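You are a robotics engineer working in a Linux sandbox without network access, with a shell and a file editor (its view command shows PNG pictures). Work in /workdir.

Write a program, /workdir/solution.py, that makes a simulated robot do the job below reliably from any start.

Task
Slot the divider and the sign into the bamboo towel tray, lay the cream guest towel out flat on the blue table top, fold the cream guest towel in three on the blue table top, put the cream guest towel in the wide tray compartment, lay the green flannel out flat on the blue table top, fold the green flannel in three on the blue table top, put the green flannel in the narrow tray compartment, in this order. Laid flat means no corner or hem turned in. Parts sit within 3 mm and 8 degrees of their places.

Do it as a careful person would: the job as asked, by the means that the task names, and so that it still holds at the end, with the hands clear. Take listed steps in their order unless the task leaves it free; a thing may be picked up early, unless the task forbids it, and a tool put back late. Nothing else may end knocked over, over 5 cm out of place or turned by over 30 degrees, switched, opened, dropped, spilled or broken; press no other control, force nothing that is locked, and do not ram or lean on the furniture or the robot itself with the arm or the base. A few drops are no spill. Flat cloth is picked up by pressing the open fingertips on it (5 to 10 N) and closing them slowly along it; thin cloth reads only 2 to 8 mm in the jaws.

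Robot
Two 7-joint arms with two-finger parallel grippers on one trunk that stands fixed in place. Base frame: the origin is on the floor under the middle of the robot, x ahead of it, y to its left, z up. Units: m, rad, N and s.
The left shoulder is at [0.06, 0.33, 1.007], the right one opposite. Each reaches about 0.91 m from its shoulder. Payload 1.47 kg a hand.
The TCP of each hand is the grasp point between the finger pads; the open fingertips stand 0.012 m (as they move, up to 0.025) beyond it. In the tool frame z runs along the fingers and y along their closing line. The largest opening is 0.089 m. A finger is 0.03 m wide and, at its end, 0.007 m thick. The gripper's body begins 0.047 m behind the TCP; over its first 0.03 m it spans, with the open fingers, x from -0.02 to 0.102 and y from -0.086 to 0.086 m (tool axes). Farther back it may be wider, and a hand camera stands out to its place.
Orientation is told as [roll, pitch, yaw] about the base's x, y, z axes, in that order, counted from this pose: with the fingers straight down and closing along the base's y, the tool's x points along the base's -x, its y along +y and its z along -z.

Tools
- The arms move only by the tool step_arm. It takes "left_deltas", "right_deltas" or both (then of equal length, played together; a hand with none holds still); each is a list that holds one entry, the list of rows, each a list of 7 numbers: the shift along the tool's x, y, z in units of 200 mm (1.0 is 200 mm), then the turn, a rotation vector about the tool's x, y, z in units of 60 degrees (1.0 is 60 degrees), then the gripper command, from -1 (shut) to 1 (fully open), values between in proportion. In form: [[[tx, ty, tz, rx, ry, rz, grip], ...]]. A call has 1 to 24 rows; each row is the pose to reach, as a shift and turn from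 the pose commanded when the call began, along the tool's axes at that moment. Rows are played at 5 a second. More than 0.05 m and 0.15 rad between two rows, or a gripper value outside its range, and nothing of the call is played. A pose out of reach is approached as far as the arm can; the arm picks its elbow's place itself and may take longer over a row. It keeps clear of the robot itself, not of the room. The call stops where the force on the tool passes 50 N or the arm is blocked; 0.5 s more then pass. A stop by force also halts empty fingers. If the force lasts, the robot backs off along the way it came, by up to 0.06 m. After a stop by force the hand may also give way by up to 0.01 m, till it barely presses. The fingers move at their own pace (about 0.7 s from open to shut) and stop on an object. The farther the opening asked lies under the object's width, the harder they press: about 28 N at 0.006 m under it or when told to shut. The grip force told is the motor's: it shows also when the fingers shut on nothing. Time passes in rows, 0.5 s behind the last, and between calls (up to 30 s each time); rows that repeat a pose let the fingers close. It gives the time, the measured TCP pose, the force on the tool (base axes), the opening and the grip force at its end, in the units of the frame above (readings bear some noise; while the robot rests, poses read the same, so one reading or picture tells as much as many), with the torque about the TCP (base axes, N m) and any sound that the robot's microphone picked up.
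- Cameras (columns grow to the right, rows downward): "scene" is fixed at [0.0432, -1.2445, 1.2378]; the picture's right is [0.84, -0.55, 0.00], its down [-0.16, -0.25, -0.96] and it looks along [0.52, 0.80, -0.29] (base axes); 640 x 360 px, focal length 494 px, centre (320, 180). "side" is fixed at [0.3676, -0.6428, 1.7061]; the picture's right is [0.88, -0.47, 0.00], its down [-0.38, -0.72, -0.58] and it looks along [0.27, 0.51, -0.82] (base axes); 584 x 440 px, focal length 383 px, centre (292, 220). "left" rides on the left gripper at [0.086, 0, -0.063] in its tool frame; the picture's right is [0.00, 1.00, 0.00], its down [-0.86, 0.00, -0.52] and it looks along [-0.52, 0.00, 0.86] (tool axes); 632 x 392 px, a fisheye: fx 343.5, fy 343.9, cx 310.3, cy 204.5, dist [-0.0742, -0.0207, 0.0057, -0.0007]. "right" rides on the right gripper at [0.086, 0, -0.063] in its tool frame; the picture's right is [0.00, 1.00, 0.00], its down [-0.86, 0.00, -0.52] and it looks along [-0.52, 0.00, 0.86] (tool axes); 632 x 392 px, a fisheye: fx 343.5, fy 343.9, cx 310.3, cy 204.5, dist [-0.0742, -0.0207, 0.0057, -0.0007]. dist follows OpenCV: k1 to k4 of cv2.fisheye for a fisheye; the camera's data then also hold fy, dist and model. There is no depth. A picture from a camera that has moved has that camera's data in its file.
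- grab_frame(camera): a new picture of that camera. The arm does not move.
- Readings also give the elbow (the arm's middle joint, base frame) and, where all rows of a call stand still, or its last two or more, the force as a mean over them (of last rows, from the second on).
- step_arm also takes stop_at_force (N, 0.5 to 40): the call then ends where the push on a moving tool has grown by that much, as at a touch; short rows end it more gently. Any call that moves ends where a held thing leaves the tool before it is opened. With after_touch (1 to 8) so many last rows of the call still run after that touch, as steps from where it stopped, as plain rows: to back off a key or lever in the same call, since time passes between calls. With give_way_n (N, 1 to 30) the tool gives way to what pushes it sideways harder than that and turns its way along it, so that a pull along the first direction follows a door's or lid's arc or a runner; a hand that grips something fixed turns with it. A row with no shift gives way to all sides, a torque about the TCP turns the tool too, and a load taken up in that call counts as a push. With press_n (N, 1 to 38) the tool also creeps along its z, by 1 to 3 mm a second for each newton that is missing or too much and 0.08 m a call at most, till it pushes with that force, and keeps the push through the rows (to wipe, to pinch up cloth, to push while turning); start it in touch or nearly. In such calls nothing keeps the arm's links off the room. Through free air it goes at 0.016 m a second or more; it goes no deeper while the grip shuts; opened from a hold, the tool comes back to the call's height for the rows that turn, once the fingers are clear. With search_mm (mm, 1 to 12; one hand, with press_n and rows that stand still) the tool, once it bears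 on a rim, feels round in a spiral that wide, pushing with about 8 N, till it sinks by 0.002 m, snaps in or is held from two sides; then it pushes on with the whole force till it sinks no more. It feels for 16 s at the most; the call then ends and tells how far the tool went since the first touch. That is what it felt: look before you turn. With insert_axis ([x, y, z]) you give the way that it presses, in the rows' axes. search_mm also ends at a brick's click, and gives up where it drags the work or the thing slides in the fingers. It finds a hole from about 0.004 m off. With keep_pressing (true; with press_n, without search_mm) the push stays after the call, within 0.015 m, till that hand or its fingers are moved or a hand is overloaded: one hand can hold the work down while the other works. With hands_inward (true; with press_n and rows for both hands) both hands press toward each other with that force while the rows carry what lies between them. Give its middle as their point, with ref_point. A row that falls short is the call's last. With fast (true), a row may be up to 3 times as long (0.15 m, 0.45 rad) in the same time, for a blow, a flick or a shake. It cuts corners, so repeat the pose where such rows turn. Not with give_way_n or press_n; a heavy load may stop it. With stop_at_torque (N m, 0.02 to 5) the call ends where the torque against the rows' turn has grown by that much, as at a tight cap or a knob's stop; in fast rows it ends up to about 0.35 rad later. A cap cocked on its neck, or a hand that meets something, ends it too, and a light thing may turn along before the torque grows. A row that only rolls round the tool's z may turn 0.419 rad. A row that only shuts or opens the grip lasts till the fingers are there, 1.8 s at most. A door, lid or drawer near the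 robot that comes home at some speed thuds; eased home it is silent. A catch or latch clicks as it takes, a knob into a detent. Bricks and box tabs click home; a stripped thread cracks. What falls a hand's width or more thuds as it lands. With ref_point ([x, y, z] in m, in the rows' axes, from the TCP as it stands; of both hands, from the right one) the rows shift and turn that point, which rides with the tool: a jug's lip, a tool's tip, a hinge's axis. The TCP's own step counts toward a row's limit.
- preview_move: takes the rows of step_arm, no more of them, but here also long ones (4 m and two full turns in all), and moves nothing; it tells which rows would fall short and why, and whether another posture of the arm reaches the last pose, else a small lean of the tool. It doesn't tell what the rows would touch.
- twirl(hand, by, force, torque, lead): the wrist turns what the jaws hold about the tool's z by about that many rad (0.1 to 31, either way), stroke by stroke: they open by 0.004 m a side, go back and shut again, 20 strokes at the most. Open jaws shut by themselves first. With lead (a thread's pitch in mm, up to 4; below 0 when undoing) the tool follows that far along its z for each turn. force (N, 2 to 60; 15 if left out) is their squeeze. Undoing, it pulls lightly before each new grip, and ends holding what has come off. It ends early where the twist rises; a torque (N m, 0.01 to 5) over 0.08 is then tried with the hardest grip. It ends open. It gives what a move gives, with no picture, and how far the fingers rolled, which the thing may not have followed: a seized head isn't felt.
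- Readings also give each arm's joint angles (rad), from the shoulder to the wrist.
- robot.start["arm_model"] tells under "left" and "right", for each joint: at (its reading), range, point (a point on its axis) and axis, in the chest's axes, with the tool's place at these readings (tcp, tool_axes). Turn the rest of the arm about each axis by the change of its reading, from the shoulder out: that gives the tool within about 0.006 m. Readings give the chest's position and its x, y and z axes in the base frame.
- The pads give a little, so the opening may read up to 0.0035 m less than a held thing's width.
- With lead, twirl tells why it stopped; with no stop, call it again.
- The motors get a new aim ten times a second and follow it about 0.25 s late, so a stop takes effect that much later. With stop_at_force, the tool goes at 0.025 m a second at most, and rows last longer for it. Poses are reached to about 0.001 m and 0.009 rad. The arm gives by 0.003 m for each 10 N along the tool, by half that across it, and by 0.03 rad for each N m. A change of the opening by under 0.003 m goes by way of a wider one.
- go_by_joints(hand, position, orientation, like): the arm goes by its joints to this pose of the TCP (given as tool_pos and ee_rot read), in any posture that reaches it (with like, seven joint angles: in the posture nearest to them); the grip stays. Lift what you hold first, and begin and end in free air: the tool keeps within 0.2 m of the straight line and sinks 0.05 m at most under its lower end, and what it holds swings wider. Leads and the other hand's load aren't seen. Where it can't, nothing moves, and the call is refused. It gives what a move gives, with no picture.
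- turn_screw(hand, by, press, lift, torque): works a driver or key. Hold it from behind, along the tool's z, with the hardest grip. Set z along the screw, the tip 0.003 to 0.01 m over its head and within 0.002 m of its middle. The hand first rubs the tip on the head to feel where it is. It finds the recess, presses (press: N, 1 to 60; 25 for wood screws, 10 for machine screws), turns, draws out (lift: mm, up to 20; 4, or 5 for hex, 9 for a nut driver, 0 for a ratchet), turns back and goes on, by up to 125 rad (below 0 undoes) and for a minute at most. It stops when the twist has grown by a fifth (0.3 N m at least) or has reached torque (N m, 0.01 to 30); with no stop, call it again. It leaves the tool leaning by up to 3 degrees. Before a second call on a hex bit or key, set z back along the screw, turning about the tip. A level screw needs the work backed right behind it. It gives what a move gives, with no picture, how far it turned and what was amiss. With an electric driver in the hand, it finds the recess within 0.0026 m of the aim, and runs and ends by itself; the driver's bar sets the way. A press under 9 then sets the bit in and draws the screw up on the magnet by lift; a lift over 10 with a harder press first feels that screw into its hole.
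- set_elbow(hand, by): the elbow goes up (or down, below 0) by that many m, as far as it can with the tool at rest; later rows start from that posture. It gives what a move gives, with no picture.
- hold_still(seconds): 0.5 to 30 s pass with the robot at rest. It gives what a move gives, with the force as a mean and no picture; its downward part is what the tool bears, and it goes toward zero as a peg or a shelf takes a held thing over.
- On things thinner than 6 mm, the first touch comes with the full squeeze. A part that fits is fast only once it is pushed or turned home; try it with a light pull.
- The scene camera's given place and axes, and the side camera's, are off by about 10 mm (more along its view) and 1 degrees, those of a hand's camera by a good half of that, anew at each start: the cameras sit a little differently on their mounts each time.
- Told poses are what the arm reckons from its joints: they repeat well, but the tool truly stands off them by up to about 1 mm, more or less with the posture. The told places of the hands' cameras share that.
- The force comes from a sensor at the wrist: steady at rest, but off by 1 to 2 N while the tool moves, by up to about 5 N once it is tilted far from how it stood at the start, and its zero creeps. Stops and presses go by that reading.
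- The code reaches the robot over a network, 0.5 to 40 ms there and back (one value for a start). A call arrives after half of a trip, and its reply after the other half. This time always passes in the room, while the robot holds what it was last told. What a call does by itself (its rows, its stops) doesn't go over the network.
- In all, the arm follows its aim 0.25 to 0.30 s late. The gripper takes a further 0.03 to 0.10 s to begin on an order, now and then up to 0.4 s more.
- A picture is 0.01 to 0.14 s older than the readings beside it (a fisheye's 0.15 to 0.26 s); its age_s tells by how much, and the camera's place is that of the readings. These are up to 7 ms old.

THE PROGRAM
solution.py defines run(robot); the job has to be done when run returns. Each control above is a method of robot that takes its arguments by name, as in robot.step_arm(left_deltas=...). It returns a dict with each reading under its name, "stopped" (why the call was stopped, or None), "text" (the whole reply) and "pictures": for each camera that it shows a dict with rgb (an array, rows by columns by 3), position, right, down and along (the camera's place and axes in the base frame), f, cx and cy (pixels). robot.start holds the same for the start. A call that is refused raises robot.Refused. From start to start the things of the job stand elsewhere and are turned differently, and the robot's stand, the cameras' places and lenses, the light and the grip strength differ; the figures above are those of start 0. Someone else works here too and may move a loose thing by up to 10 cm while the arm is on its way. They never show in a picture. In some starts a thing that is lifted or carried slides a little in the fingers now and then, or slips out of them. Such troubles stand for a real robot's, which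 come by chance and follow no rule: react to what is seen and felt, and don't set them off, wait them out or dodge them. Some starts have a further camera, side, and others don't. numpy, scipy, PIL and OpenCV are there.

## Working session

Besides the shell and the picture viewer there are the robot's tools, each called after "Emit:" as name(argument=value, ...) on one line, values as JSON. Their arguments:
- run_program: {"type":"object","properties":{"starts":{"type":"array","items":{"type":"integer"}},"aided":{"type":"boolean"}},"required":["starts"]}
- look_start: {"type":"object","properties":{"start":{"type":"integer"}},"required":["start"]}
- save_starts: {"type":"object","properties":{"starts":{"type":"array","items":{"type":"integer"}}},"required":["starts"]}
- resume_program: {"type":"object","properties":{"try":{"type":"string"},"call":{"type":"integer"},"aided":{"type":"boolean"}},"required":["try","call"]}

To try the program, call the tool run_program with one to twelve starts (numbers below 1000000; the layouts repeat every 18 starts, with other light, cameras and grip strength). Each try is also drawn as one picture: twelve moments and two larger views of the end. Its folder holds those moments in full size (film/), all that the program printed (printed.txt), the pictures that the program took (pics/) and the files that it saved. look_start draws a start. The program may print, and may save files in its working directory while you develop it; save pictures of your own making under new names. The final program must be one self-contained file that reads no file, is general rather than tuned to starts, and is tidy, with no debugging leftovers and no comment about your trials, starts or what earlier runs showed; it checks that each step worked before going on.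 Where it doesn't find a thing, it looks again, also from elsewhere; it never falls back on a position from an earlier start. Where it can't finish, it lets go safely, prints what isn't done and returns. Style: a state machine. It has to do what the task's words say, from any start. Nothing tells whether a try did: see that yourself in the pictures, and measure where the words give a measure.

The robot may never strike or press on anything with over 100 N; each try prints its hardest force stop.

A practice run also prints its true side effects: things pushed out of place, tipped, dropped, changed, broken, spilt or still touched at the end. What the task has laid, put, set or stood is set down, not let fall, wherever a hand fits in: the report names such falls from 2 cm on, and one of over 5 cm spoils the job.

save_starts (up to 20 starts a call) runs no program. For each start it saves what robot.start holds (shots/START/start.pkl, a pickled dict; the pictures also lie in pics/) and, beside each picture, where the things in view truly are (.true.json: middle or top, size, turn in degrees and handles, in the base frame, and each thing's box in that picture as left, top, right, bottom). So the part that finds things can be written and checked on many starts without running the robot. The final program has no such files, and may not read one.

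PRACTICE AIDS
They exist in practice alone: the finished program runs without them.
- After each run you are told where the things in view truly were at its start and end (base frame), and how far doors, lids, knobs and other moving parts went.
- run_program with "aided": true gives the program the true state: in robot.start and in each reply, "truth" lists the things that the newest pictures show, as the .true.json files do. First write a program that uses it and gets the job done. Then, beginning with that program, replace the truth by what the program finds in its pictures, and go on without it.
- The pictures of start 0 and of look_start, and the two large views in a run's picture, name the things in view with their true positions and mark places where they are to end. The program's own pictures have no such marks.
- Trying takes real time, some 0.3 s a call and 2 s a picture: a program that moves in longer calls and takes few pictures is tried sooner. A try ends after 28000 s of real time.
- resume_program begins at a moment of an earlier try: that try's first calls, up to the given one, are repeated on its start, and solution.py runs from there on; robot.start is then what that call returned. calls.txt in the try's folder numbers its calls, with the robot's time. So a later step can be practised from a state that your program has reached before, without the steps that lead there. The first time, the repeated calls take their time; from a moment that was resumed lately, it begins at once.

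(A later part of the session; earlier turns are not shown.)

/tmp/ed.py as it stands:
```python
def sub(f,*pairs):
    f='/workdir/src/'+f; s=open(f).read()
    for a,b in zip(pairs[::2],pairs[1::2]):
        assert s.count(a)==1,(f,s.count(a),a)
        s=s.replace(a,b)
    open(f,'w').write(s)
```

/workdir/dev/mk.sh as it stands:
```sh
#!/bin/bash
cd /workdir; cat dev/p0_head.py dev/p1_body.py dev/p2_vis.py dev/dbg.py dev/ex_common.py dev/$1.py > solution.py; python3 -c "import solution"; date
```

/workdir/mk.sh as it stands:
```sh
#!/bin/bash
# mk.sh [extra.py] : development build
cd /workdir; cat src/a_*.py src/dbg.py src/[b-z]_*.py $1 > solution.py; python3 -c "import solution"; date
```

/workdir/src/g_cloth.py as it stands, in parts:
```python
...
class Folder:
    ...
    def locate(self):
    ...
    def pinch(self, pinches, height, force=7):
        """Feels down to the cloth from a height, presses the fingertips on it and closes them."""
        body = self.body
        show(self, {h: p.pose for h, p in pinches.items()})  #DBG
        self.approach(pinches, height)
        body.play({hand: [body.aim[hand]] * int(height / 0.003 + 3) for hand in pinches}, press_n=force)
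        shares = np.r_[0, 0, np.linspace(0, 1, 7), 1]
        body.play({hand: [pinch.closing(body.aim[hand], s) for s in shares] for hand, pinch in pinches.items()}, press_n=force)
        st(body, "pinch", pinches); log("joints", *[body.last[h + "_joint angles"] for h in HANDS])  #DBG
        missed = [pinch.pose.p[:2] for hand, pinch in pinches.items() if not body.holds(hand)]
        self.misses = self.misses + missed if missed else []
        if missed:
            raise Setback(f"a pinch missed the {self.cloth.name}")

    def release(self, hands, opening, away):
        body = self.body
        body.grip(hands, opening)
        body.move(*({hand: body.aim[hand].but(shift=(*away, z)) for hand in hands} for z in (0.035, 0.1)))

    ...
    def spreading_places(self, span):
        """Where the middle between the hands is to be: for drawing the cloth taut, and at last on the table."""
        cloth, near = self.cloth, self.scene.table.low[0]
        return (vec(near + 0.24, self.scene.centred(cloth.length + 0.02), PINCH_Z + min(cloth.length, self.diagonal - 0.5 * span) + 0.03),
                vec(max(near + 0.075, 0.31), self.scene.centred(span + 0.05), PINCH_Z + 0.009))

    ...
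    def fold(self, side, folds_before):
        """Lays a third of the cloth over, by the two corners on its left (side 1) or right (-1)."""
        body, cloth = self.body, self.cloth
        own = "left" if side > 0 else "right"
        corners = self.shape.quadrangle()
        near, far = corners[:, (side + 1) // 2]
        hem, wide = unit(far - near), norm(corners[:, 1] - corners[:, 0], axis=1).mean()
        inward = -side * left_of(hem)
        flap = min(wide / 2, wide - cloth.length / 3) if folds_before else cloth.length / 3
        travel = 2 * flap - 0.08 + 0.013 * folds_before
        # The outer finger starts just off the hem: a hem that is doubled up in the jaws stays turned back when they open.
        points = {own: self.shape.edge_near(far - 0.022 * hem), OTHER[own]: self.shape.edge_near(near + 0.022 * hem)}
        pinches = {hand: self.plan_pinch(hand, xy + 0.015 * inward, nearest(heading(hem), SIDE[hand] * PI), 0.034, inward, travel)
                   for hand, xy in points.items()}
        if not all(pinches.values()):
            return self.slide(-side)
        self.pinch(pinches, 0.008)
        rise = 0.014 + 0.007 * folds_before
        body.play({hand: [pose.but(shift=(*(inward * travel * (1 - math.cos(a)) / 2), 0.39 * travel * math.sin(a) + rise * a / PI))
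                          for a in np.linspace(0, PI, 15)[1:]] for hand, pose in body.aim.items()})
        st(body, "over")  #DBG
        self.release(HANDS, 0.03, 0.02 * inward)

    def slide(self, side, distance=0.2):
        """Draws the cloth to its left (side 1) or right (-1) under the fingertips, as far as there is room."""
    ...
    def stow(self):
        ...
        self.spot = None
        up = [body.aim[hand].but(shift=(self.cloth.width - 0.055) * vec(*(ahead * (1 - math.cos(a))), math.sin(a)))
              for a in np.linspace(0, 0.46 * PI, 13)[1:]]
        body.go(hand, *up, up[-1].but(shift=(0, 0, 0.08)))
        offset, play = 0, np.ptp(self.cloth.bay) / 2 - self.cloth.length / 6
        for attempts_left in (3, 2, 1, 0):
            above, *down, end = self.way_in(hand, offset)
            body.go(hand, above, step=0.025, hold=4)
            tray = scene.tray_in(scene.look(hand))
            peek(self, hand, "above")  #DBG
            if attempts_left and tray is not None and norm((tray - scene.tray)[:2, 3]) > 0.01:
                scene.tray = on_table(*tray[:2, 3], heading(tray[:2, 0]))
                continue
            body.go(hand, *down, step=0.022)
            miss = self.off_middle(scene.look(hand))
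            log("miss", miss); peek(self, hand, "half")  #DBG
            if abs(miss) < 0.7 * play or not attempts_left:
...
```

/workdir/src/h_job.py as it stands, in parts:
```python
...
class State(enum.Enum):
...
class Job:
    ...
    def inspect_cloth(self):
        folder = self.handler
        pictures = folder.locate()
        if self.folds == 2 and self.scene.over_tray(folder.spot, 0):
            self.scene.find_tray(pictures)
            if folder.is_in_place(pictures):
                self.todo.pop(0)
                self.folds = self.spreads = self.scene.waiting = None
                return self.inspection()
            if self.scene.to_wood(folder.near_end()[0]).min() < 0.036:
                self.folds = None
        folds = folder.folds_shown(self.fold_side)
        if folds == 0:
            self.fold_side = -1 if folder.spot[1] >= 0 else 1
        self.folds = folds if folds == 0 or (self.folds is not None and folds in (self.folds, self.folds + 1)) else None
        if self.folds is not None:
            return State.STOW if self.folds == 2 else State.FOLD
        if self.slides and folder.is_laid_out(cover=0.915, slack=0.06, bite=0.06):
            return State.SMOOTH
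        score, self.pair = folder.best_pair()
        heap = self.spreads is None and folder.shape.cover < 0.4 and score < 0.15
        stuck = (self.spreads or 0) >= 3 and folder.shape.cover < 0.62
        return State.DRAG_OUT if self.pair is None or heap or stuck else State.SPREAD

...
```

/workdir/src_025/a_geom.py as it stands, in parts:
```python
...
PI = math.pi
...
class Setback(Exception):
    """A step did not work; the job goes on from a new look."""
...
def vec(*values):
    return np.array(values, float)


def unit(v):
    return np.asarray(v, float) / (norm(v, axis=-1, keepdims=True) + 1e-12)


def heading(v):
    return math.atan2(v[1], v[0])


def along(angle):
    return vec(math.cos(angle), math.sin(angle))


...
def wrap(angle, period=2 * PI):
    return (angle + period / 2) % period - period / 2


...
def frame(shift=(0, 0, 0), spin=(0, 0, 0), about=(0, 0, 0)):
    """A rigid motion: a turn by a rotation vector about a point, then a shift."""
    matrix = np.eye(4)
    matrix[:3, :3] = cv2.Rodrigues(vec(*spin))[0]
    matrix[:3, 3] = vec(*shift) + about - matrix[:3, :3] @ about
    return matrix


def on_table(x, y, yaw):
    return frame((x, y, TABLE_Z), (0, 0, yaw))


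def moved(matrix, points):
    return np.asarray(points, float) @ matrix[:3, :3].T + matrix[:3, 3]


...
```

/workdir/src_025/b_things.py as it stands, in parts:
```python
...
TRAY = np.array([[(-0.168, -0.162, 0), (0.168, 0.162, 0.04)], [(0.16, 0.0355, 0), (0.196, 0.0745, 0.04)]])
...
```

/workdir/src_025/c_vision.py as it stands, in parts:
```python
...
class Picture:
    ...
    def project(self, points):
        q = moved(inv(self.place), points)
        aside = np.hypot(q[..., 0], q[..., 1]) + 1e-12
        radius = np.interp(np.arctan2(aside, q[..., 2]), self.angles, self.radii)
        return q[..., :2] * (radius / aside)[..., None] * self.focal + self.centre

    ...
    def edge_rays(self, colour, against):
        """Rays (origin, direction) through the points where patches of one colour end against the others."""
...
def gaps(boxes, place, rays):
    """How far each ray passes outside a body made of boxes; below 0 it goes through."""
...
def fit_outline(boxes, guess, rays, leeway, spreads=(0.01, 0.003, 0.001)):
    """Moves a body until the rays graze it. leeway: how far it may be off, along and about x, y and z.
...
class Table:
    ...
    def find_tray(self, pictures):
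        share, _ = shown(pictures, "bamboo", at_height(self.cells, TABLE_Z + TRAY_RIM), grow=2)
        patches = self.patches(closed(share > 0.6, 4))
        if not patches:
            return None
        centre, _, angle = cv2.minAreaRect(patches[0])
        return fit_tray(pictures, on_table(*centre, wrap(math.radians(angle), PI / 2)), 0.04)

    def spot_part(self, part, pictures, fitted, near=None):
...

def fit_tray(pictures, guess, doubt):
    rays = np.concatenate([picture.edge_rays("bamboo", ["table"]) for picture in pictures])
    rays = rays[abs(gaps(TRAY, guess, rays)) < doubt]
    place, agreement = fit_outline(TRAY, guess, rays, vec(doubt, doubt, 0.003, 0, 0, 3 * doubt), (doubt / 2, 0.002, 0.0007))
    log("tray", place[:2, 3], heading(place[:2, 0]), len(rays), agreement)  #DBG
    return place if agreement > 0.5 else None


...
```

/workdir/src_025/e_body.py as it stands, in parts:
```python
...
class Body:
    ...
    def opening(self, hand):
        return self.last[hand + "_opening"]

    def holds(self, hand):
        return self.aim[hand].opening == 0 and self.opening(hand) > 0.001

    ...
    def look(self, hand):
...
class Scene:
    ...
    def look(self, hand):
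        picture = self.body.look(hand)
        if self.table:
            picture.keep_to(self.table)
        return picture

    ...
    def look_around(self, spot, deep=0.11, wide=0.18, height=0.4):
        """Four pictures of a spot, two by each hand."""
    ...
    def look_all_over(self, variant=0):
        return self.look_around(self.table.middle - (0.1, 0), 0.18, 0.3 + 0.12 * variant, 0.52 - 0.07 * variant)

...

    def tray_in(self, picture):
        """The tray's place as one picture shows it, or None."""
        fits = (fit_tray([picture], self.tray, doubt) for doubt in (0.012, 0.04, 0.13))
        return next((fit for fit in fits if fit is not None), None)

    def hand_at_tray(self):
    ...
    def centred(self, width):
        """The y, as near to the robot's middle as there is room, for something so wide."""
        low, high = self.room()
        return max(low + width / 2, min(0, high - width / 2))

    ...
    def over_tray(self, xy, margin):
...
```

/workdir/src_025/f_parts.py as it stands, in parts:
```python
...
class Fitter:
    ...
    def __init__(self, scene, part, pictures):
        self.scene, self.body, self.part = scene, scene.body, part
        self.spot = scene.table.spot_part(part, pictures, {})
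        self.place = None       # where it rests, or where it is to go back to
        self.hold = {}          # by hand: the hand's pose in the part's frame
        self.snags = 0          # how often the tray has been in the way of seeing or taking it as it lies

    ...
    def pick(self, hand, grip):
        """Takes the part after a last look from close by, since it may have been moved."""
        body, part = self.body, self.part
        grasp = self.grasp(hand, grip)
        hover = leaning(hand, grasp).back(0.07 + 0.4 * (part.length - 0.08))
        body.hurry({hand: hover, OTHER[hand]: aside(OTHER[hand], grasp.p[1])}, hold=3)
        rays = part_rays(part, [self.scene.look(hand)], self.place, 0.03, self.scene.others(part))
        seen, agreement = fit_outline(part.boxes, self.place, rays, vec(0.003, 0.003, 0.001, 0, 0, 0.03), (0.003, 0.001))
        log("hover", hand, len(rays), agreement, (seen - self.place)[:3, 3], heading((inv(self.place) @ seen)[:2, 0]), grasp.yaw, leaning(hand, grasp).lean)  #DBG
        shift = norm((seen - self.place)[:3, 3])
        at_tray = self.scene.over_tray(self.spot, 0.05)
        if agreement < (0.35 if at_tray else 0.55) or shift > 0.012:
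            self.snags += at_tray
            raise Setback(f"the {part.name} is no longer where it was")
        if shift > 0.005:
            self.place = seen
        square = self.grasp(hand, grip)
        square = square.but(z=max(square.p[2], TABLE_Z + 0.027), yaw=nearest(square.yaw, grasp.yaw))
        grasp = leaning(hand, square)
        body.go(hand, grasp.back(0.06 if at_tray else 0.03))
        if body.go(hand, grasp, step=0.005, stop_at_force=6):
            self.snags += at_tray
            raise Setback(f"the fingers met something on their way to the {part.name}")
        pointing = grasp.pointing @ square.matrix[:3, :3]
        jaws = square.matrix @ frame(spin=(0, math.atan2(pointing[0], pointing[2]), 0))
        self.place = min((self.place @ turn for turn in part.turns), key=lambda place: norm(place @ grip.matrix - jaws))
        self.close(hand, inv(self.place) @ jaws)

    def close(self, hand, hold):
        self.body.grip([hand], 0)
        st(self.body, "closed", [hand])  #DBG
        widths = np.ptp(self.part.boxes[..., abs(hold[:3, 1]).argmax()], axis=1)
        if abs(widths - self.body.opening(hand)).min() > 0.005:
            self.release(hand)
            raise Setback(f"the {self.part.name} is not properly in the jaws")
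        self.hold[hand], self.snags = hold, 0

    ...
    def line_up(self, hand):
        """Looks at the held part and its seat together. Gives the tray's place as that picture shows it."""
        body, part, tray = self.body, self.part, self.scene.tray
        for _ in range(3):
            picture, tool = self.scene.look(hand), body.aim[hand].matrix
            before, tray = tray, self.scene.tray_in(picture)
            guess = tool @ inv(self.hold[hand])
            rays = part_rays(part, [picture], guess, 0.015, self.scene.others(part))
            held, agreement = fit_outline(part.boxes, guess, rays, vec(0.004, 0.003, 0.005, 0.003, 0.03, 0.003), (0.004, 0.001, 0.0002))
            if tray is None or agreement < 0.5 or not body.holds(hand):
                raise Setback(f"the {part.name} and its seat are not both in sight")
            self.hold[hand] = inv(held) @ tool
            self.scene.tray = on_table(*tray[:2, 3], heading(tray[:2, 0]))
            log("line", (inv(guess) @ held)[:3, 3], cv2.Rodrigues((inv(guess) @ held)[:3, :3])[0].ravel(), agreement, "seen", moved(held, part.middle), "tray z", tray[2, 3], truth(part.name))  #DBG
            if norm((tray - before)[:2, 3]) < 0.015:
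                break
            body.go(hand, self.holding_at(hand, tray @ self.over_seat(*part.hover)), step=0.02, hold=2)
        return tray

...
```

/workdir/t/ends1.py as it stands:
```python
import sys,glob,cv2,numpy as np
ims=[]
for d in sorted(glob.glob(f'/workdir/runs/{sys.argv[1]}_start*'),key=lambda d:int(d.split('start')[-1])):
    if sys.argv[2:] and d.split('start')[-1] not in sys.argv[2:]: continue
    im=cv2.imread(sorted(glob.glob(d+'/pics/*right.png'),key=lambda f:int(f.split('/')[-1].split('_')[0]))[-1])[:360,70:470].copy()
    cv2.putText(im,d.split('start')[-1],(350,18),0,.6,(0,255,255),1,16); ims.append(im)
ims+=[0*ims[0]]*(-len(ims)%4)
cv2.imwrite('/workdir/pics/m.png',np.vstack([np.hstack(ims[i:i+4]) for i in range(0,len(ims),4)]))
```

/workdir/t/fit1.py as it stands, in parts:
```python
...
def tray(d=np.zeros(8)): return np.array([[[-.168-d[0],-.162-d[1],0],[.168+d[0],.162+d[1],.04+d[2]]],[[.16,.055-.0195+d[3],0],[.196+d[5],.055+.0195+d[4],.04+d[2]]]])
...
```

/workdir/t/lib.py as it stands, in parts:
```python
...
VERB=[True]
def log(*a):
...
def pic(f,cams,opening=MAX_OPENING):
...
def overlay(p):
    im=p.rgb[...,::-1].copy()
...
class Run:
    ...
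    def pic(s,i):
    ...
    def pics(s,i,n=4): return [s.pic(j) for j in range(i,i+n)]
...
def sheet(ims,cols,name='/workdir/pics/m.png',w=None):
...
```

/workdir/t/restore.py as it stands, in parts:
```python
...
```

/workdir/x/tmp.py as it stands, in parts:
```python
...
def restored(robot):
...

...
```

View /workdir/pics/m.png

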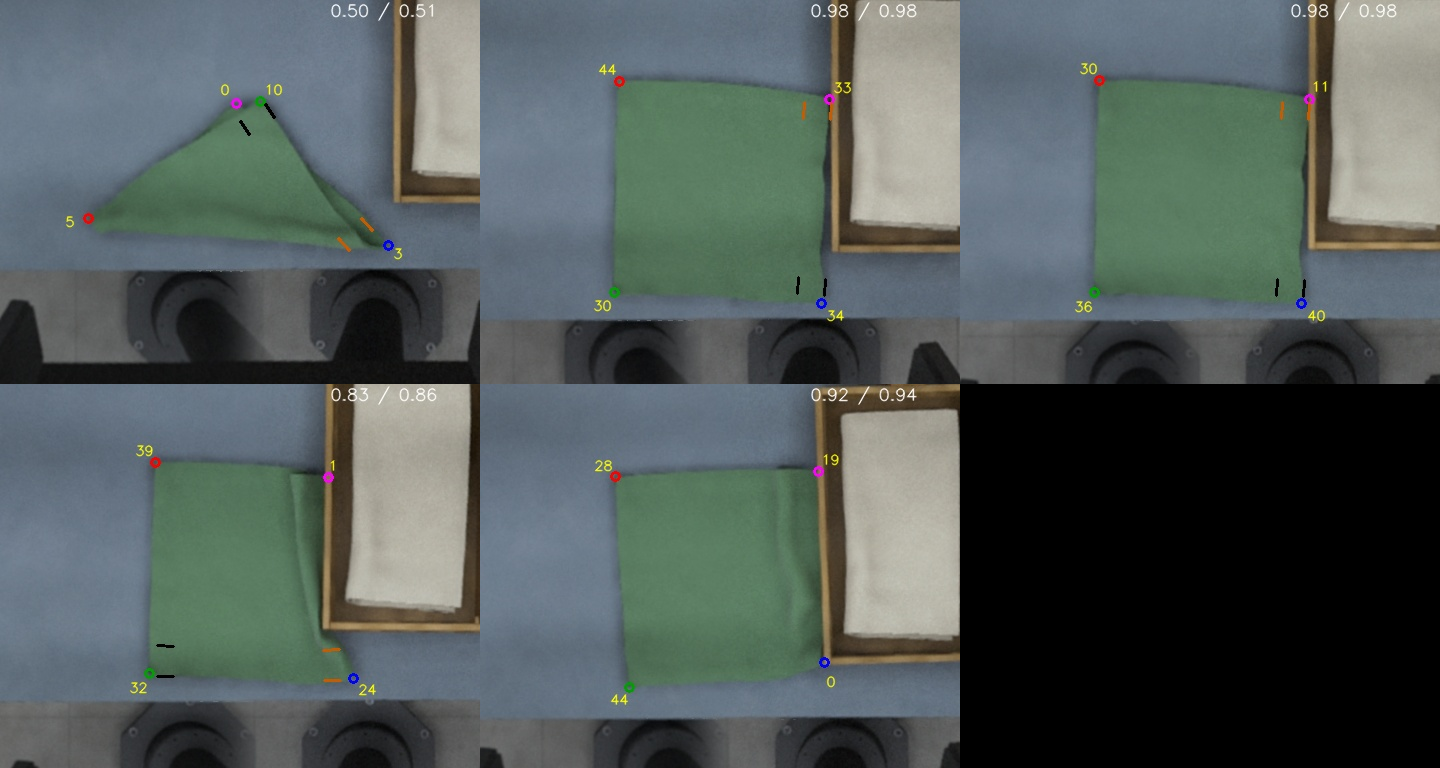

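```bash
cd /workdir && python3 - <<'E'
exec(open('/workdir/t/ed.py').read())
sub('c_vision.py','''        return fit_tray(pictures, on_table(*centre, wrap(math.radians(angle), PI / 2)), 0.04)
''','''        return fit_tray(pictures, on_table(*centre, wrap(math.radians(angle), PI / 2)), [0.04])
''','''def fit_tray(pictures, guess, doubt):
    rays = np.concatenate([picture.edge_rays("bamboo", ["table"]) for picture in pictures])
    rays = rays[abs(gaps(TRAY, guess, rays)) < doubt]
    place, agreement = fit_outline(TRAY, guess, rays, vec(doubt, doubt, 0.003, 0, 0, 3 * doubt), (doubt / 2, 0.002, 0.0007))
    log("tray", place[:2, 3], heading(place[:2, 0]), len(rays), agreement)  #DBG
    return place if agreement > 0.5 else None
''','''def fit_tray(pictures, guess, doubts=(0.012, 0.04, 0.13)):
    """The tray's place, or None. A fit that strays farther from the guess has to explain clearly more of the outline."""
    edges = np.concatenate([picture.edge_rays("bamboo", ["table"]) for picture in pictures])
    best, most = None, 0
    for doubt in doubts:
        rays = edges[abs(gaps(TRAY, guess, edges)) < doubt]
        place, agreement = fit_outline(TRAY, guess, rays, vec(doubt, doubt, 0.003, 0, 0, 3 * doubt), (doubt / 2, 0.002, 0.0007))
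        if agreement > 0.5 and agreement * len(rays) > 1.15 * most:
            best, most = place, agreement * len(rays)
            log("tray", place[:2, 3], heading(place[:2, 0]), len(rays), agreement, len(edges))  #DBG
    return best
''')
sub('e_body.py','''    def tray_in(self, picture):
        """The tray's place as one picture shows it, or None."""
        fits = (fit_tray([picture], self.tray, doubt) for doubt in (0.012, 0.04, 0.13))
        return next((fit for fit in fits if fit is not None), None)
''','''    def watch_tray(self, pictures):
        """Looks for the tray anew if what these pictures show of it has moved."""
        seen = fit_tray(pictures, self.tray)
        if seen is not None and norm((seen - self.tray)[:2, 3]) > 0.012:
            self.find_tray(self.look_around(seen[:2, 3]))
''')
sub('f_parts.py','self.scene.tray_in(picture)','fit_tray([picture], self.scene.tray)')
sub('g_cloth.py','scene.tray_in(scene.look(hand))','fit_tray([scene.look(hand)], scene.tray)')
E
cat > t/traycheck.py <<'E'
exec(open('/workdir/t/lib.py').read())
VERB[0]=False
from multiprocessing import Pool
def one(name):
    r=Run(name); out=[]; rng=np.random.default_rng(1); sh=r.k['shots']
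    held=[i for i,(h,o) in enumerate(sh) if .001<o<.02]
    first=r.k['obs'][0]['shot']
    for i in held:
        if i-1 in held and i>first: continue
        p=r.pic(i); ref=fit_tray([p],r.tray); kind='cloth' if i>first else 'div' if sh[i][1]>.01 else 'sign'
        out.append((kind+'0',name,i,None if ref is None else norm((ref-r.tray)[:2,3])))
        for d in (.02,.035,.05,.075,.1):
            g=frame((*(d*along(rng.integers(8)*PI/4)),0),(0,0,rng.normal(0,.05)),r.tray[:3,3])@r.tray
            f=fit_tray([p],g); out.append((kind+str(d),name,i,None if f is None else norm((f-r.tray)[:2,3])))
    for o in r.k['obs'][::2]:
        P=r.pics(o['shot']-4); ref=fit_tray(P,r.tray)
        out.append(('obs0',name,o['shot'],None if ref is None else norm((ref-r.tray)[:2,3])))
        g=frame((0,-.045,0))@r.tray; f=fit_tray(P,g); out.append(('obsS',name,o['shot'],None if f is None else norm((f-r.tray)[:2,3])))
    return out
names=[d.split('/')[-1] for d in sorted(glob.glob('/workdir/runs/034_*')) if d[-3:] not in ('501','507')]
with Pool(2) as p: res=sum(p.map(one,names,1),[])
for k in sorted({r[0] for r in res}):
    R=[r for r in res if r[0]==k]; E=[r[3] for r in R if r[3] is not None]
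    print(k,len(R),'none',len(R)-len(E),'median %.4f'%np.median(E),'bad',[(r[1][-3:],r[2],round(float(r[3]),3)) for r in R if r[3] and r[3]>.011])
r=Run('034_start507'); VERB[0]=True
for i in (136,137,139): print(i); fit_tray([r.pic(i)],on_table(.5635,-.2256,0))
for i in (116,120,124,128): print(i); fit_tray(r.pics(i),on_table(.5635,-.2256,0))
E
time python3 t/traycheck.py; cat runs/0{22,24,34}_*/log.txt | grep "^.\{8\}pinch" | grep -o "\], 0\.0[0-9]*\]" | tr -d '], ' | sort -n | tail -8
```

```text
cloth0 20 none 0 median 0.0023 bad []
cloth0.02 20 none 0 median 0.0023 bad []
cloth0.035 20 none 0 median 0.0023 bad []
cloth0.05 20 none 0 median 0.0023 bad []
cloth0.075 20 none 0 median 0.0023 bad []
cloth0.1 20 none 0 median 0.0023 bad []
div0 10 none 0 median 0.0050 bad []
div0.02 10 none 0 median 0.0050 bad []
div0.035 10 none 0 median 0.0261 bad [('500', 17, 0.028), ('502', 17, 0.026), ('503', 44, 0.029), ('504', 17, 0.026), ('505', 17, 0.025), ('506', 17, 0.025), ('508', 17, 0.027), ('509', 17, 0.026), ('510', 17, 0.029), ('511', 17, 0.026)]
div0.05 10 none 0 median 0.0050 bad []
div0.075 10 none 0 median 0.0050 bad []
div0.1 10 none 0 median 0.0050 bad []
obs0 90 none 0 median 0.0035 bad [('503', 98, 0.011), ('506', 44, 0.011)]
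obsS 90 none 0 median 0.0036 bad [('503', 98, 0.016), ('503', 132, 0.012), ('506', 44, 0.014)]
136
    tray [0.5538, -0.2284] 0.028 218 0.9831 382
    tray [0.5523, -0.179] 0.0291 382 1.0 382
137
    tray [0.5549, -0.2281] 0.0258 226 0.9818 393
    tray [0.5535, -0.1789] 0.0271 393 1.0 393
139
    tray [0.5532, -0.2087] 0.028 272 0.9834 411
    tray [0.5523, -0.179] 0.0291 311 1.0 411
    tray [0.5523, -0.179] 0.0294 411 1.0 411
116
    tray [0.5642, -0.2121] -0.0137 678 0.9002 1575
    tray [0.5645, -0.1798] -0.0146 1370 0.9476 1575
    tray [0.5646, -0.1793] -0.0148 1575 0.9641 1575
120
    tray [0.5529, -0.1802] 0.0291 565 0.9893 1634
    tray [0.5528, -0.18] 0.0282 1475 0.9883 1634
124
    tray [0.5532, -0.1807] 0.0291 437 0.9926 1856
    tray [0.5532, -0.1818] 0.0286 1587 0.9615 1856
    tray [0.5531, -0.1808] 0.0287 1856 0.9516 1856
128
    tray [0.553, -0.181] 0.0306 496 0.9818 2123
    tray [0.5528, -0.1819] 0.0298 1711 0.9652 2123
    tray [0.5529, -0.1811] 0.031 2123 0.9893 2123
0.0168
0.0168
0.0176
0.0197
0.0199
0.0204
0.0261
0.0332
real	0m28.184s
user	0m49.898s
sys	0m1.333s
```

```bash
cd /workdir && python3 - <<'E'
exec(open('/workdir/t/lib.py').read())
r=Run('034_start500'); p=r.pic(17); VERB[0]=False
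for d in (.02,.035,.05,.08):
    print(d,[ (lambda f: None if f is None else round(float(norm((f-r.tray)[:2,3])),3))(fit_tray([p],frame((*(d*along(k*PI/4)),0))@r.tray)) for k in range(8)])
VERB[0]=True
for k in (2,6): fit_tray([p],frame((*(.035*along(k*PI/4)),0))@r.tray); print()
im=overlay(p); rays=p.edge_rays("bamboo",["table"])
for u in p.project(rays[:,0]+rays[:,1]): cv2.circle(im,u.astype(int),1,(0,255,0),-1)
i=next(i for i,(h,o) in enumerate(r.k['shots']) if .001<o<.01); q=r.pic(i); im2=overlay(q); rays=q.edge_rays("bamboo",["table"])
for u in q.project(rays[:,0]+rays[:,1]): cv2.circle(im2,u.astype(int),1,(0,255,0),-1)
sheet([im,im2],2); VERB[0]=False
for d in (.02,.035,.05,.08):
    print(d,[ (lambda f: None if f is None else round(float(norm((f-r.tray)[:2,3])),3))(fit_tray([q],frame((*(d*along(k*PI/4)),0))@r.tray)) for k in range(8)])
E
```

```text
0.02 [0.006, 0.006, 0.006, 0.006, 0.02, 0.005, 0.006, 0.006]
0.035 [0.022, 0.006, 0.006, 0.006, 0.028, 0.006, 0.006, 0.006]
0.05 [0.032, 0.006, 0.006, 0.006, 0.038, 0.006, 0.006, 0.006]
0.08 [0.006, 0.006, 0.006, 0.006, 0.039, 0.006, 0.006, 0.006]
    tray [0.6128, -0.3757] 0.0001 291 1.0 291

    tray [0.6128, -0.3757] 0.0001 291 1.0 291
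Traceback (most recent call last):
  File "<stdin>", line 9, in <module>
StopIteration
```

```bash
cd /workdir && python3 - <<'E'
exec(open('/workdir/t/lib.py').read())
r=Run('034_start500'); print([(i,s) for i,s in enumerate(r.k['shots'][:50]) if s[1]<.03]); ims=[]
for i in [i for i,s in enumerate(r.k['shots'][:50]) if s[1]<.03][:2]:
    p=r.pic(i); im=overlay(p); E=p.edge_rays("bamboo",["table"])
    for u in p.project(E[:,0]+E[:,1]): cv2.circle(im,u.astype(int),1,(0,255,0),-1)
    ims.append(im); VERB[0]=False
    for d in (.02,.035,.05,.08):
        print(d,[ (lambda f: None if f is None else round(float(norm((f-r.tray)[:2,3])),3))(fit_tray([p],frame((*(d*along(k*PI/4)),0))@r.tray)) for k in range(8)])
    VERB[0]=True
    for x in (0,.035,-.035,-.08):
        for doubt in (.012,.04,.13): fit_tray([p],frame((x,0,0))@r.tray,[doubt])
        print()
sheet(ims,2)
E
```

```text
[(17, ['right', 0.0141])]
0.02 [0.006, 0.006, 0.006, 0.006, 0.02, 0.005, 0.006, 0.006]
0.035 [0.022, 0.006, 0.006, 0.006, 0.028, 0.006, 0.006, 0.006]
0.05 [0.032, 0.006, 0.006, 0.006, 0.038, 0.006, 0.006, 0.006]
0.08 [0.006, 0.006, 0.006, 0.006, 0.039, 0.006, 0.006, 0.006]
    tray [0.6128, -0.3757] 0.0001 291 1.0 291
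    tray [0.6128, -0.3757] 0.0001 291 1.0 291
    tray [0.6128, -0.3757] 0.0001 291 1.0 291

    tray [0.629, -0.3757] 0.0002 269 0.9926 291
    tray [0.6128, -0.3757] 0.0001 291 1.0 291
    tray [0.6128, -0.3757] 0.0001 291 1.0 291

    tray [0.5798, -0.3757] -0.0001 272 0.9956 291
    tray [0.6128, -0.3757] 0.0001 291 1.0 291
    tray [0.6128, -0.3757] 0.0001 291 1.0 291

    tray [0.5393, -0.3757] -0.0006 225 0.9928 291
    tray [0.5688, -0.3757] -0.0003 269 0.9817 291
    tray [0.6128, -0.3757] 0.0001 291 1.0 291
```

View /workdir/pics/m.png

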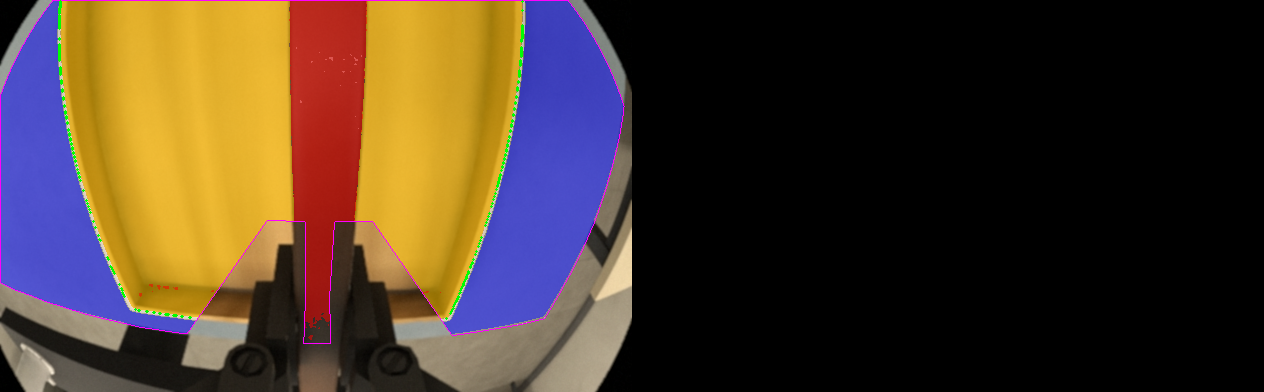

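```bash
cd /workdir && grep -B3 -A3 "^.\{8\}pinch.*0\.0261\]" runs/0{22,24,34}_*/log.txt | grep -v "drift\|posture" | cut -c1-220; python3 - <<'E'
exec(open('/workdir/t/ed.py').read())
sub('c_vision.py','> 1.15 * most','> 1.04 * most','has to explain clearly more','has to explain more')
sub('e_body.py','norm((seen - self.tray)[:2, 3]) > 0.012','norm((seen - self.tray)[:2, 3]) > 0.015')
sub('h_job.py','''        pictures = folder.locate()
        if self.folds == 2''','''        pictures = folder.locate()
        self.scene.watch_tray(pictures)
        if self.folds == 2''')
sub('g_cloth.py','''        hem, wide = unit(far - near)''','''        if self.scene.over_tray([near, far], 0.028).any():
            return self.slide(1, 0.07)
        hem, wide = unit(far - near)''',
'self.scene.centred(span + 0.05)','self.scene.centred(max(span, cloth.width - 0.03) + 0.05)',
'''if not body.holds(hand)]
        self.misses''','''if not body.holds(hand) or body.opening(hand) > 0.03]
        self.misses''')
sub('f_parts.py','''        self.snags = 0          # how often the tray has been in the way of seeing or taking it as it lies''','''        self.snags = 0          # how often something has been in the way of seeing or taking it as it lies''',
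'''        if agreement < (0.35 if at_tray else 0.55) or shift > 0.012:
            self.snags += at_tray
''','''        self.snags += at_tray       # until it is properly held
        if agreement < (0.35 if at_tray else 0.55) or shift > 0.012:
''','''            self.snags += at_tray
            raise Setback(f"the fingers met''','''            raise Setback(f"the fingers met''',
'''            self.release(hand)
            raise Setback(f"the {self.part.name} is not properly''','''            self.snags += 1
            self.release(hand)
            raise Setback(f"the {self.part.name} is not properly''')
E
sed -i "s/if .001<o<.02\]/if .001<o<.02 or .076<o<.083]/; s/'div' if sh\[i\]\[1\]>.01 else/'div' if sh[i][1]<.03 else/; s/default_rng(1)/default_rng(int(name[-3:]))/" t/traycheck.py; python3 t/traycheck.py; awk '$2>50 && $2<75' runs/034_start501/calls.txt | tr '\n' ';'; echo; awk '$2>508 && $2<518' runs/034_start507/calls.txt | tr '\n' ';'; cat x/lim.py
```

```text
runs/022_start205/log.txt-[ 1076] OBS 17 0.3405 [0.4079, 0.0057] None
runs/022_start205/log.txt-[ 1076] rect [0.2734, 0.274] [0.0838, 0.0939] -0.0444 [0.0026, 0.001, 0.0023, 0.0045] 0.3405
runs/022_start205/log.txt-[ 1076] STATE STOW green flannel t=490.9
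runs/022_start205/log.txt:[ 1091] pinch t=498.6  ['r', [0.3257, 0.0113, 0.7681], [-2.6, -0.5, 14.0], 0.0261] 
runs/022_start205/log.txt-[ 1091] joints [-1.628, 1.299, 2.265, 2.155, -0.913, 1.948, 0.754] [-0.456, 1.236, 1.468, 2.274, -1.374, 1.274, 0.237]
runs/022_start205/log.txt-[ 1134] tray [0.4597, -0.5238] -0.0052 433 1.0
cloth0 20 none 0 median 0.0023 bad []
cloth0.02 20 none 0 median 0.0023 bad []
cloth0.035 20 none 0 median 0.0023 bad []
cloth0.05 20 none 0 median 0.0023 bad []
cloth0.075 20 none 0 median 0.0023 bad []
cloth0.1 20 none 0 median 0.0023 bad []
div0 10 none 0 median 0.0050 bad []
div0.02 10 none 0 median 0.0050 bad []
div0.035 10 none 0 median 0.0050 bad []
div0.05 10 none 0 median 0.0050 bad []
div0.075 10 none 0 median 0.0050 bad []
div0.1 10 none 0 median 0.0050 bad []
obs0 90 none 0 median 0.0035 bad [('503', 98, 0.011), ('506', 44, 0.011)]
obsS 90 none 0 median 0.0035 bad [('503', 98, 0.016), ('503', 132, 0.012), ('506', 44, 0.014)]
sign0 10 none 0 median 0.0031 bad []
sign0.02 10 none 0 median 0.0031 bad []
sign0.035 10 none 0 median 0.0031 bad []
sign0.05 10 none 0 median 0.0031 bad []
sign0.075 10 none 0 median 0.0031 bad []
sign0.1 10 none 0 median 0.0031 bad []
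136
    tray [0.5538, -0.2284] 0.028 218 0.9831 382
    tray [0.5538, -0.2284] 0.0281 248 0.9305 382
    tray [0.5523, -0.179] 0.0291 382 1.0 382
137
    tray [0.5549, -0.2281] 0.0258 226 0.9818 393
    tray [0.5549, -0.2281] 0.0259 271 0.9076 393
    tray [0.5535, -0.1789] 0.0271 393 1.0 393
139
    tray [0.5532, -0.2087] 0.028 272 0.9834 411
    tray [0.5523, -0.179] 0.0291 311 1.0 411
    tray [0.5523, -0.179] 0.0294 411 1.0 411
116
    tray [0.5642, -0.2121] -0.0137 678 0.9002 1575
    tray [0.5645, -0.1798] -0.0146 1370 0.9476 1575
    tray [0.5646, -0.1793] -0.0148 1575 0.9641 1575
120
    tray [0.5529, -0.1802] 0.0291 565 0.9893 1634
    tray [0.5528, -0.18] 0.0282 1475 0.9883 1634
    tray [0.5528, -0.179] 0.029 1634 0.9828 1634
124
    tray [0.5532, -0.1807] 0.0291 437 0.9926 1856
    tray [0.5532, -0.1818] 0.0286 1587 0.9615 1856
    tray [0.5531, -0.1808] 0.0287 1856 0.9516 1856
128
    tray [0.553, -0.181] 0.0306 496 0.9818 2123
    tray [0.5528, -0.1819] 0.0298 1711 0.9652 2123
    tray [0.5529, -0.1811] 0.031 2123 0.9893 2123
34 51.0 s step_arm;35 53.0 s step_arm;36 54.0 s step_arm;37 54.7 s step_arm;38 56.1 s step_arm;39 57.0 s go_by_joints;40 57.9 s go_by_joints;41 60.0 s step_arm;42 60.0 s grab_frame;43 60.0 s grab_frame;44 62.2 s step_arm;45 62.2 s grab_frame;46 62.3 s grab_frame;47 65.0 s step_arm;48 65.0 s grab_frame;49 65.1 s grab_frame;50 66.7 s step_arm;51 66.7 s grab_frame;52 66.8 s grab_frame;53 69.0 s step_arm;54 70.2 s go_by_joints;55 73.7 s step_arm;56 73.7 s grab_frame;
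330 508.8 s step_arm;331 509.7 s step_arm;332 510.9 s step_arm;333 513.2 s step_arm;334 513.2 s grab_frame;335 513.2 s grab_frame;336 514.8 s step_arm;337 514.8 s grab_frame;338 514.8 s grab_frame;339 517.4 s step_arm;LIMIT = 900
```

```bash
cd /workdir && grep -h crease runs/034_*/log.txt | cut -c16- | sort -n | tail -5; cat > t/foldq.py <<'E'
import sys,glob,re,numpy as np
for d in sorted(glob.glob(f'/workdir/runs/{sys.argv[1]}_*')):
    L=[l[8:].strip() for l in open(d+'/log.txt')]; out=[]
    for i,l in enumerate(L):
        if l.startswith('crease'):
            o=next(L[k] for k in range(i,0,-1) if L[k].startswith('OBS')); w=eval(re.findall(r"\[.*?\]",L[i-1])[1])
            s=f"#{o.split()[1]} w{w[0]*1000:.0f}/{w[1]*1000:.0f} c{float(l.split()[1]):.2f}"
            if '[[' in o and float(o.split()[2])<.5:
                C=np.array(eval(o[o.index('[['):-1])); m=eval(re.findall(r"\[.*?\]",o)[0])
                E=[(i,(i+1)%4) for i in range(4) if abs(C[i,0]-C[(i+1)%4,0])>.2]
                s+=' hems '+' '.join('%d,%d'%(1000*(C[i,1]-m[1]),1000*(C[j,1]-m[1])) for i,j in E)
            out.append(s)
    print(d[-3:],' | '.join(out))
E
python3 t/foldq.py 034; grep -v 'drift\|posture\|^.\{8\}joints' runs/034_start503/log.txt | cut -c9-330 | grep -B8 -A8 "SETBACK a pose"
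```

```text
0.0156
0.0195
0.0207
0.0216
0.0227
500 #9 w282/282 c0.01 | #10 w149/145 c0.01 hems -56,-49 52,60 | #16 w185/188 c0.01 | #17 w94/97 c0.01 hems 55,18 -40,-13
501 
502 #7 w288/282 c0.01 | #8 w138/137 c0.01 hems -70,-64 62,48 | #15 w185/186 c0.01 | #16 w95/93 c0.01 hems 32,27 -36,-31
503 #8 w280/282 c0.01 | #9 w135/136 c0.01 hems -60,-66 57,57 | #18 w182/187 c0.01 | #19 w91/93 c0.01 hems -36,-28 47,34
504 #7 w282/280 c0.01 | #8 w132/136 c0.02 hems -71,-62 62,40 | #14 w183/184 c0.01 | #15 w92/91 c0.01 hems -38,-30 35,31
505 #8 w272/270 c0.01 | #9 w141/135 c0.01 hems -59,-54 61,46 | #15 w173/177 c0.01 | #16 w88/88 c0.01 hems -33,-23 38,25
506 #8 w273/285 c0.01 | #9 w133/133 c0.01 hems -53,-36 70,59 | #17 w185/184 c0.01 | #18 w94/97 c0.01 hems -36,-25 34,26
507 #8 w280/284 c0.01 | #9 w284/287 c0.01 | #10 w136/133 c0.02 hems -69,-61 60,45 | #20 w186/187 c0.01 | #21 w94/94 c0.01 hems -35,-42 29,34
508 #7 w285/285 c0.01 | #8 w134/137 c0.02 hems -66,-65 61,51 | #14 w184/188 c0.01 | #15 w90/94 c0.01 hems 49,35 -29,-29
509 #8 w280/278 c0.01 | #9 w132/132 c0.02 hems -65,-69 46,52 | #16 w174/185 c0.02 | #17 w82/92 c0.01 hems 29,33 -32,-41
510 #9 w283/276 c0.01 | #10 w133/134 c0.02 hems -43,-55 64,71 | #16 w178/179 c0.01 | #17 w89/91 c0.01 hems 33,29 -31,-34
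511 #7 w282/279 c0.01 | #8 w132/135 c0.01 hems -69,-61 58,47 | #15 w186/186 c0.01 | #16 w93/95 c0.01 hems -31,-30 41,33
taut 0.3645 0.3825 [3.38]
laid t=451.6  ['l', [0.3352, 0.185, 0.7753], [0.3, -0.1, 0.1], 0.0044] ['r', [0.3353, -0.1849, 0.7763], [0.5, 0.1, 0.1], 0.0037] 
STATE INSPECT_CLOTH cream guest towel t=454.1
OBS 6 0.975 [0.4505, 0.0051] [0.99, 0.749, [[0.574, 0.22, 0.745], [0.303, 0.204, 0.743], [0.315, -0.205, 0.743], [0.587, -0.198, 0.743]]]
rect [0.2762, 0.2737] [0.4112, 0.4162] 0.0346 [0.0001, 0.0003, 0.0072, 0.0072] 0.975
STATE FOLD cream guest towel t=458.8
! t=462.2  ['l', [0.3573, -0.1504, 0.9215], [0.3, -0.3, 0.1], 0.034] ['r', [0.5718, -0.1833, 0.9007], [0.4, 0.1, 0.4], 0.034] {'left hand out of reach, approached as far as the arm can': 'row 6 (row 6: the arm would meet the other arm; short by 0.049 m and 0.035 rad)'}
  q [[-1.285, -0.553, 2.117, 1.728, 0.517, 1.126, 0.709], [-0.677, 0.524, 1.108, 1.871, -0.525, 1.08, 0.607]] [[[0.3392, -0.1905, 0.777], 3.1671, [0.0, 0.0]], [[0.5713, -0.184, 0.777], -3.1161, [0.0, 0.0]]]
SETBACK a pose was out of reach 
STATE RECOVER cream guest towel t=462.2
unwind [[-1.285, -0.553, 2.117, 1.728, 0.517, 1.126, 0.709], [-0.677, 0.524, 1.108, 1.871, -0.525, 1.08, 0.607]]
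STATE INSPECT_CLOTH cream guest towel t=469.7
OBS 7 0.9757 [0.4503, 0.0052] [0.99, 0.749, [[0.574, 0.22, 0.745], [0.303, 0.204, 0.743], [0.315, -0.205, 0.743], [0.587, -0.198, 0.743]]]
rect [0.2758, 0.2741] [0.4117, 0.4162] 0.0352 [0.0012, 0.0006, 0.007, 0.007] 0.9757
STATE FOLD cream guest towel t=473.9
pinch t=481.4  ['r', [0.5725, -0.1681, 0.7674], [0.0, -0.7, 7.5], 0.0048] ['l', [0.3395, -0.1779, 0.7677], [-0.3, -1.4, 6.8], 0.0061] 
over t=484.7  ['l', [0.334, 0.0234, 0.7779], [0.2, 0.1, 1.0], 0.0061] ['r', [0.5659, 0.0303, 0.7781], [-0.3, 0.2, 0.7], 0.0048] 
```

```bash
cd /workdir && python3 t/ends1.py 034; python3 t/restore.py 034_start501 > x/head501.py; cat > x/go501.py <<'E'

def run(robot):
    global UNTIL
    UNTIL = "MAKE_ROOM"
    j = restored(robot); j.scene.fitted = []; pics = j.scene.look_all_over(); j.scene.find_tray(pics)
    j.handlers = {thing: (Fitter if isinstance(thing, Part) else Folder)(j.scene, thing, pics) for thing in j.todo}
    j.first = State.INSPECT_PART; j.run()
E
cat x/head501.py x/go501.py > x/tmp.py; ./mk.sh x/tmp.py
```

```text
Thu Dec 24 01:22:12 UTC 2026
```

Emit:
resume_program(try="034_start501", call=40, aided=true)

```text
start 501: the program ran to its end; ended at 334 s after 188 calls; force stops 0; side effects: none; picture: runs/035_start501/film.png
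truly, at the start (base frame, m): dark divider middle [0.62, -0.193, 0.762], turned -160.0 degrees; towel sign middle [0.519, -0.09, 0.78], turned -92.0 degrees; cream guest towel middle [0.576, 0.246, 0.764], its own corners [[0.579, 0.322, 0.743], [0.507, 0.244, 0.743], [0.537, 0.104, 0.743], [0.569, 0.327, 0.794]], 23% lying open; blue table top top [0.57, -0.2, 0.74], turned -90.0 degrees; wide tray compartment top [0.465, -0.508, 0.746], turned -90.0 degrees; green flannel middle [0.383, 0.206, 0.763], its own corners [[0.425, 0.2, 0.745], [0.397, 0.111, 0.745], [0.331, 0.116, 0.747], [0.454, 0.271, 0.751]], 29% lying open; narrow tray compartment top [0.465, -0.669, 0.746], turned -90.0 degrees
truly, at the end (base frame, m): dark divider middle [0.46, -0.594, 0.768], turned 90.0 degrees; towel sign middle [0.641, -0.514, 0.786], turned -91.0 degrees; cream guest towel middle [0.576, 0.246, 0.764], its own corners [[0.579, 0.322, 0.743], [0.507, 0.244, 0.743], [0.537, 0.104, 0.743], [0.569, 0.327, 0.794]], 23% lying open; blue table top top [0.57, -0.2, 0.74], turned -90.0 degrees; wide tray compartment top [0.46, -0.501, 0.746], turned -90.0 degrees; green flannel middle [0.383, 0.206, 0.763], its own corners [[0.425, 0.2, 0.745], [0.397, 0.111, 0.745], [0.331, 0.116, 0.747], [0.454, 0.271, 0.751]], 29% lying open; narrow tray compartment top [0.459, -0.662, 0.746], turned -90.0 degrees; bamboo towel tray middle [0.474, -0.568, 0.76], turned -90.0 degrees; towel tray leaflet middle [0.803, -0.211, 0.873], turned -93.0 degrees
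SLOT_IN: the divider is not properly in the jaws
STAND_UP: the fingers met something on their way to the divider
STAND_UP: the fingers met something on their way to the divider
Not done: lay out the cream guest towel, fold the cream guest towel, put away the cream guest towel, lay out the green flannel, fold the green flannel, put away the green flannel
```

```bash
cd /workdir; grep -v 'drift\|posture\|^.\{8\}joints\|unwind' runs/035_start501/log.txt | cut -c9-220 | head -60
```

```text
tray [0.4644, -0.5748] -0.0014 1385 0.9498 1385
STATE INSPECT_PART divider t=62.2
truth {'name': 'dark divider', 'centre': [0.491, -0.403, 0.762], 'size': [0.014, 0.319, 0.044], 'yaw': 90.0, 'tilt': 0, 'foot_top_z': [0.74, 0.784]}
tray [0.4642, -0.574] -0.002 2022 0.8872 2022
seat 33 0.0
part divider [0.49, -0.4029] 2318 0.7516 0.7305 [0.4905, -0.4031, 0.762] [0.0, 0.0, 1.0] 0.0009
STATE SLOT_IN divider t=73.1
hover right 634 0.6132 [0.0014, 0.0007, 0.0002] 0.0012 -3.1407 [0.0, 0.0]
closed t=88.2  ['r', [0.4912, -0.4032, 0.7804], [-0.1, -2.8, 1.5], 0.022] 
SETBACK the divider is not properly in the jaws 
STATE RECOVER divider t=90.1
STATE INSPECT_PART divider t=94.7
truth {'name': 'dark divider', 'centre': [0.491, -0.4, 0.762], 'size': [0.014, 0.319, 0.044], 'yaw': 90.0, 'tilt': 0, 'foot_top_z': [0.74, 0.784]}
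tray [0.4647, -0.5672] -0.0024 2029 0.961 2029
seat 44 0.0
part divider [0.49, -0.3979] 2209 0.786 0.795 [0.4909, -0.3989, 0.762] [0.0, 0.0, 1.0] -0.0015
STATE NUDGE divider t=102.5
nudge t=110.9 stopped in row 21 (right hand): the force on the tool changed by as mu ['r', [0.4909, -0.3989, 0.8079], [0.6, -0.5, 0.3], 0.004] 
nudged t=113.5  ['r', [0.4906, -0.3645, 0.8061], [0.3, -0.4, 0.1], 0.004] 
STATE INSPECT_PART divider t=114.5
truth {'name': 'dark divider', 'centre': [0.491, -0.377, 0.747], 'size': [0.014, 0.319, 0.044], 'yaw': -89.0, 'tilt': 90, 'foot_top_z': [0.74, 0.754]}
tray [0.4644, -0.567] -0.0013 2079 0.8904 2079
seat 61 0.0
part divider [0.49, -0.3754] 2245 0.7638 0.838 [0.4903, -0.3768, 0.747] [0.0051, -1.0, 0.0] 0.0051
STATE STAND_UP divider t=123.2
hover right 416 0.9663 [0.0012, 0.0003, -0.0007] 0.0 -3.1365 [0.0, -0.0]
SETBACK the fingers met something on their way to the divider 
STATE RECOVER divider t=136.4
STATE INSPECT_PART divider t=143.4
truth {'name': 'dark divider', 'centre': [0.491, -0.377, 0.747], 'size': [0.014, 0.319, 0.044], 'yaw': -89.0, 'tilt': 90, 'foot_top_z': [0.74, 0.754]}
tray [0.4635, -0.5679] -0.005 2027 0.9724 2027
seat 0 0.0
part divider [0.49, -0.373] 2271 0.7658 0.837 [0.49, -0.377, 0.747] [0.0016, -1.0, 0.0] 0.0016
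STATE STAND_UP divider t=151.3
hover right 411 0.9854 [0.0002, 0.0007, -0.0007] 0.0 -3.14 [0.0, -0.0]
SETBACK the fingers met something on their way to the divider 
STATE RECOVER divider t=163.9
STATE INSPECT_PART divider t=171.3
truth {'name': 'dark divider', 'centre': [0.491, -0.377, 0.747], 'size': [0.014, 0.319, 0.044], 'yaw': -89.0, 'tilt': 90, 'foot_top_z': [0.74, 0.754]}
part divider [0.49, -0.3754] 2290 0.761 0.8513 [0.4904, -0.3764, 0.747] [0.0064, -1.0, 0.0] 0.0064
STATE NUDGE divider t=179.6
nudge t=190.2 stopped in row 4 (right hand): the force on the tool changed by as muc ['r', [0.4909, -0.3761, 0.7776], [0.0, -0.2, 0.3], 0.0036] 
nudged t=192.8  ['r', [0.4895, -0.3419, 0.7773], [-1.2, -1.7, 5.2], 0.0012] 
STATE INSPECT_PART divider t=193.8
truth {'name': 'dark divider', 'centre': [0.492, -0.348, 0.747], 'size': [0.014, 0.319, 0.044], 'yaw': 90.0, 'tilt': 90, 'foot_top_z': [0.74, 0.754]}
part divider [0.49, -0.3454] 2241 0.8247 0.8401 [0.4905, -0.3471, 0.747] [-0.0067, -1.0, 0.0] -0.0067
STATE STAND_UP divider t=201.6
hover right 638 1.0 [0.0, 0.0005, -0.0011] 0.0 -3.1483 [0.0, -0.0]
closed t=215.1  ['r', [0.5257, -0.3468, 0.7676], [0.2, -0.4, -0.2], 0.044] 
offered t=221.5  ['l', [0.3647, 0.0599, 0.9407], [-0.5, 0.1, -0.2], 0.0448] ['r', [0.5201, 0.001, 0.9103], [0.4, 0.1, -1.1], 0.044] 
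[-0.572, -0.567, 0.89, 2.602, 1.375, 1.222, -0.475] [-0.853, 1.318, 1.529, 2.08, -0.96, 0.703, 0.986]
closed t=225.4  ['l', [0.3647, 0.0245, 0.9049], [-0.2, -0.4, -0.3], 0.014] 
STATE INSPECT_PART divider t=239.3
truth {'name': 'dark divider', 'centre': [0.471, -0.001, 0.762], 'size': [0.014, 0.319, 0.044], 'yaw': 90.0, 'tilt': 0, 'foot_top_z': [0.74, 0.784]}
part divider [0.47, -0.0554] 2723 0.7436 0.7333 [0.4702, -0.0005, 0.762] [0.0, 0.0, 1.0] -0.0006
STATE SLOT_IN divider t=246.8
hover right 593 1.0 [0.0007, -0.0008, -0.0005] 0.002 -3.1422 [0.0, 0.0]
closed t=255.8  ['r', [0.4705, -0.0006, 0.7801], [-0.1, -0.5, -0.1], 0.014] 
tray [0.4636, -0.5672] -0.0015 693 1.0 693
line [-0.0, 0.0001, -0.0025] [-0.0, 0.0017, -0.0015] 1.0 seen [0.4632, -0.5941, 0.8906] tray z 0.7386 {'name': 'dark divider', 'centre': [0.464, -0.595, 0.893], 'size': [0.014, 0.319, 0.044], 'yaw': 90.0, 'tilt':
```

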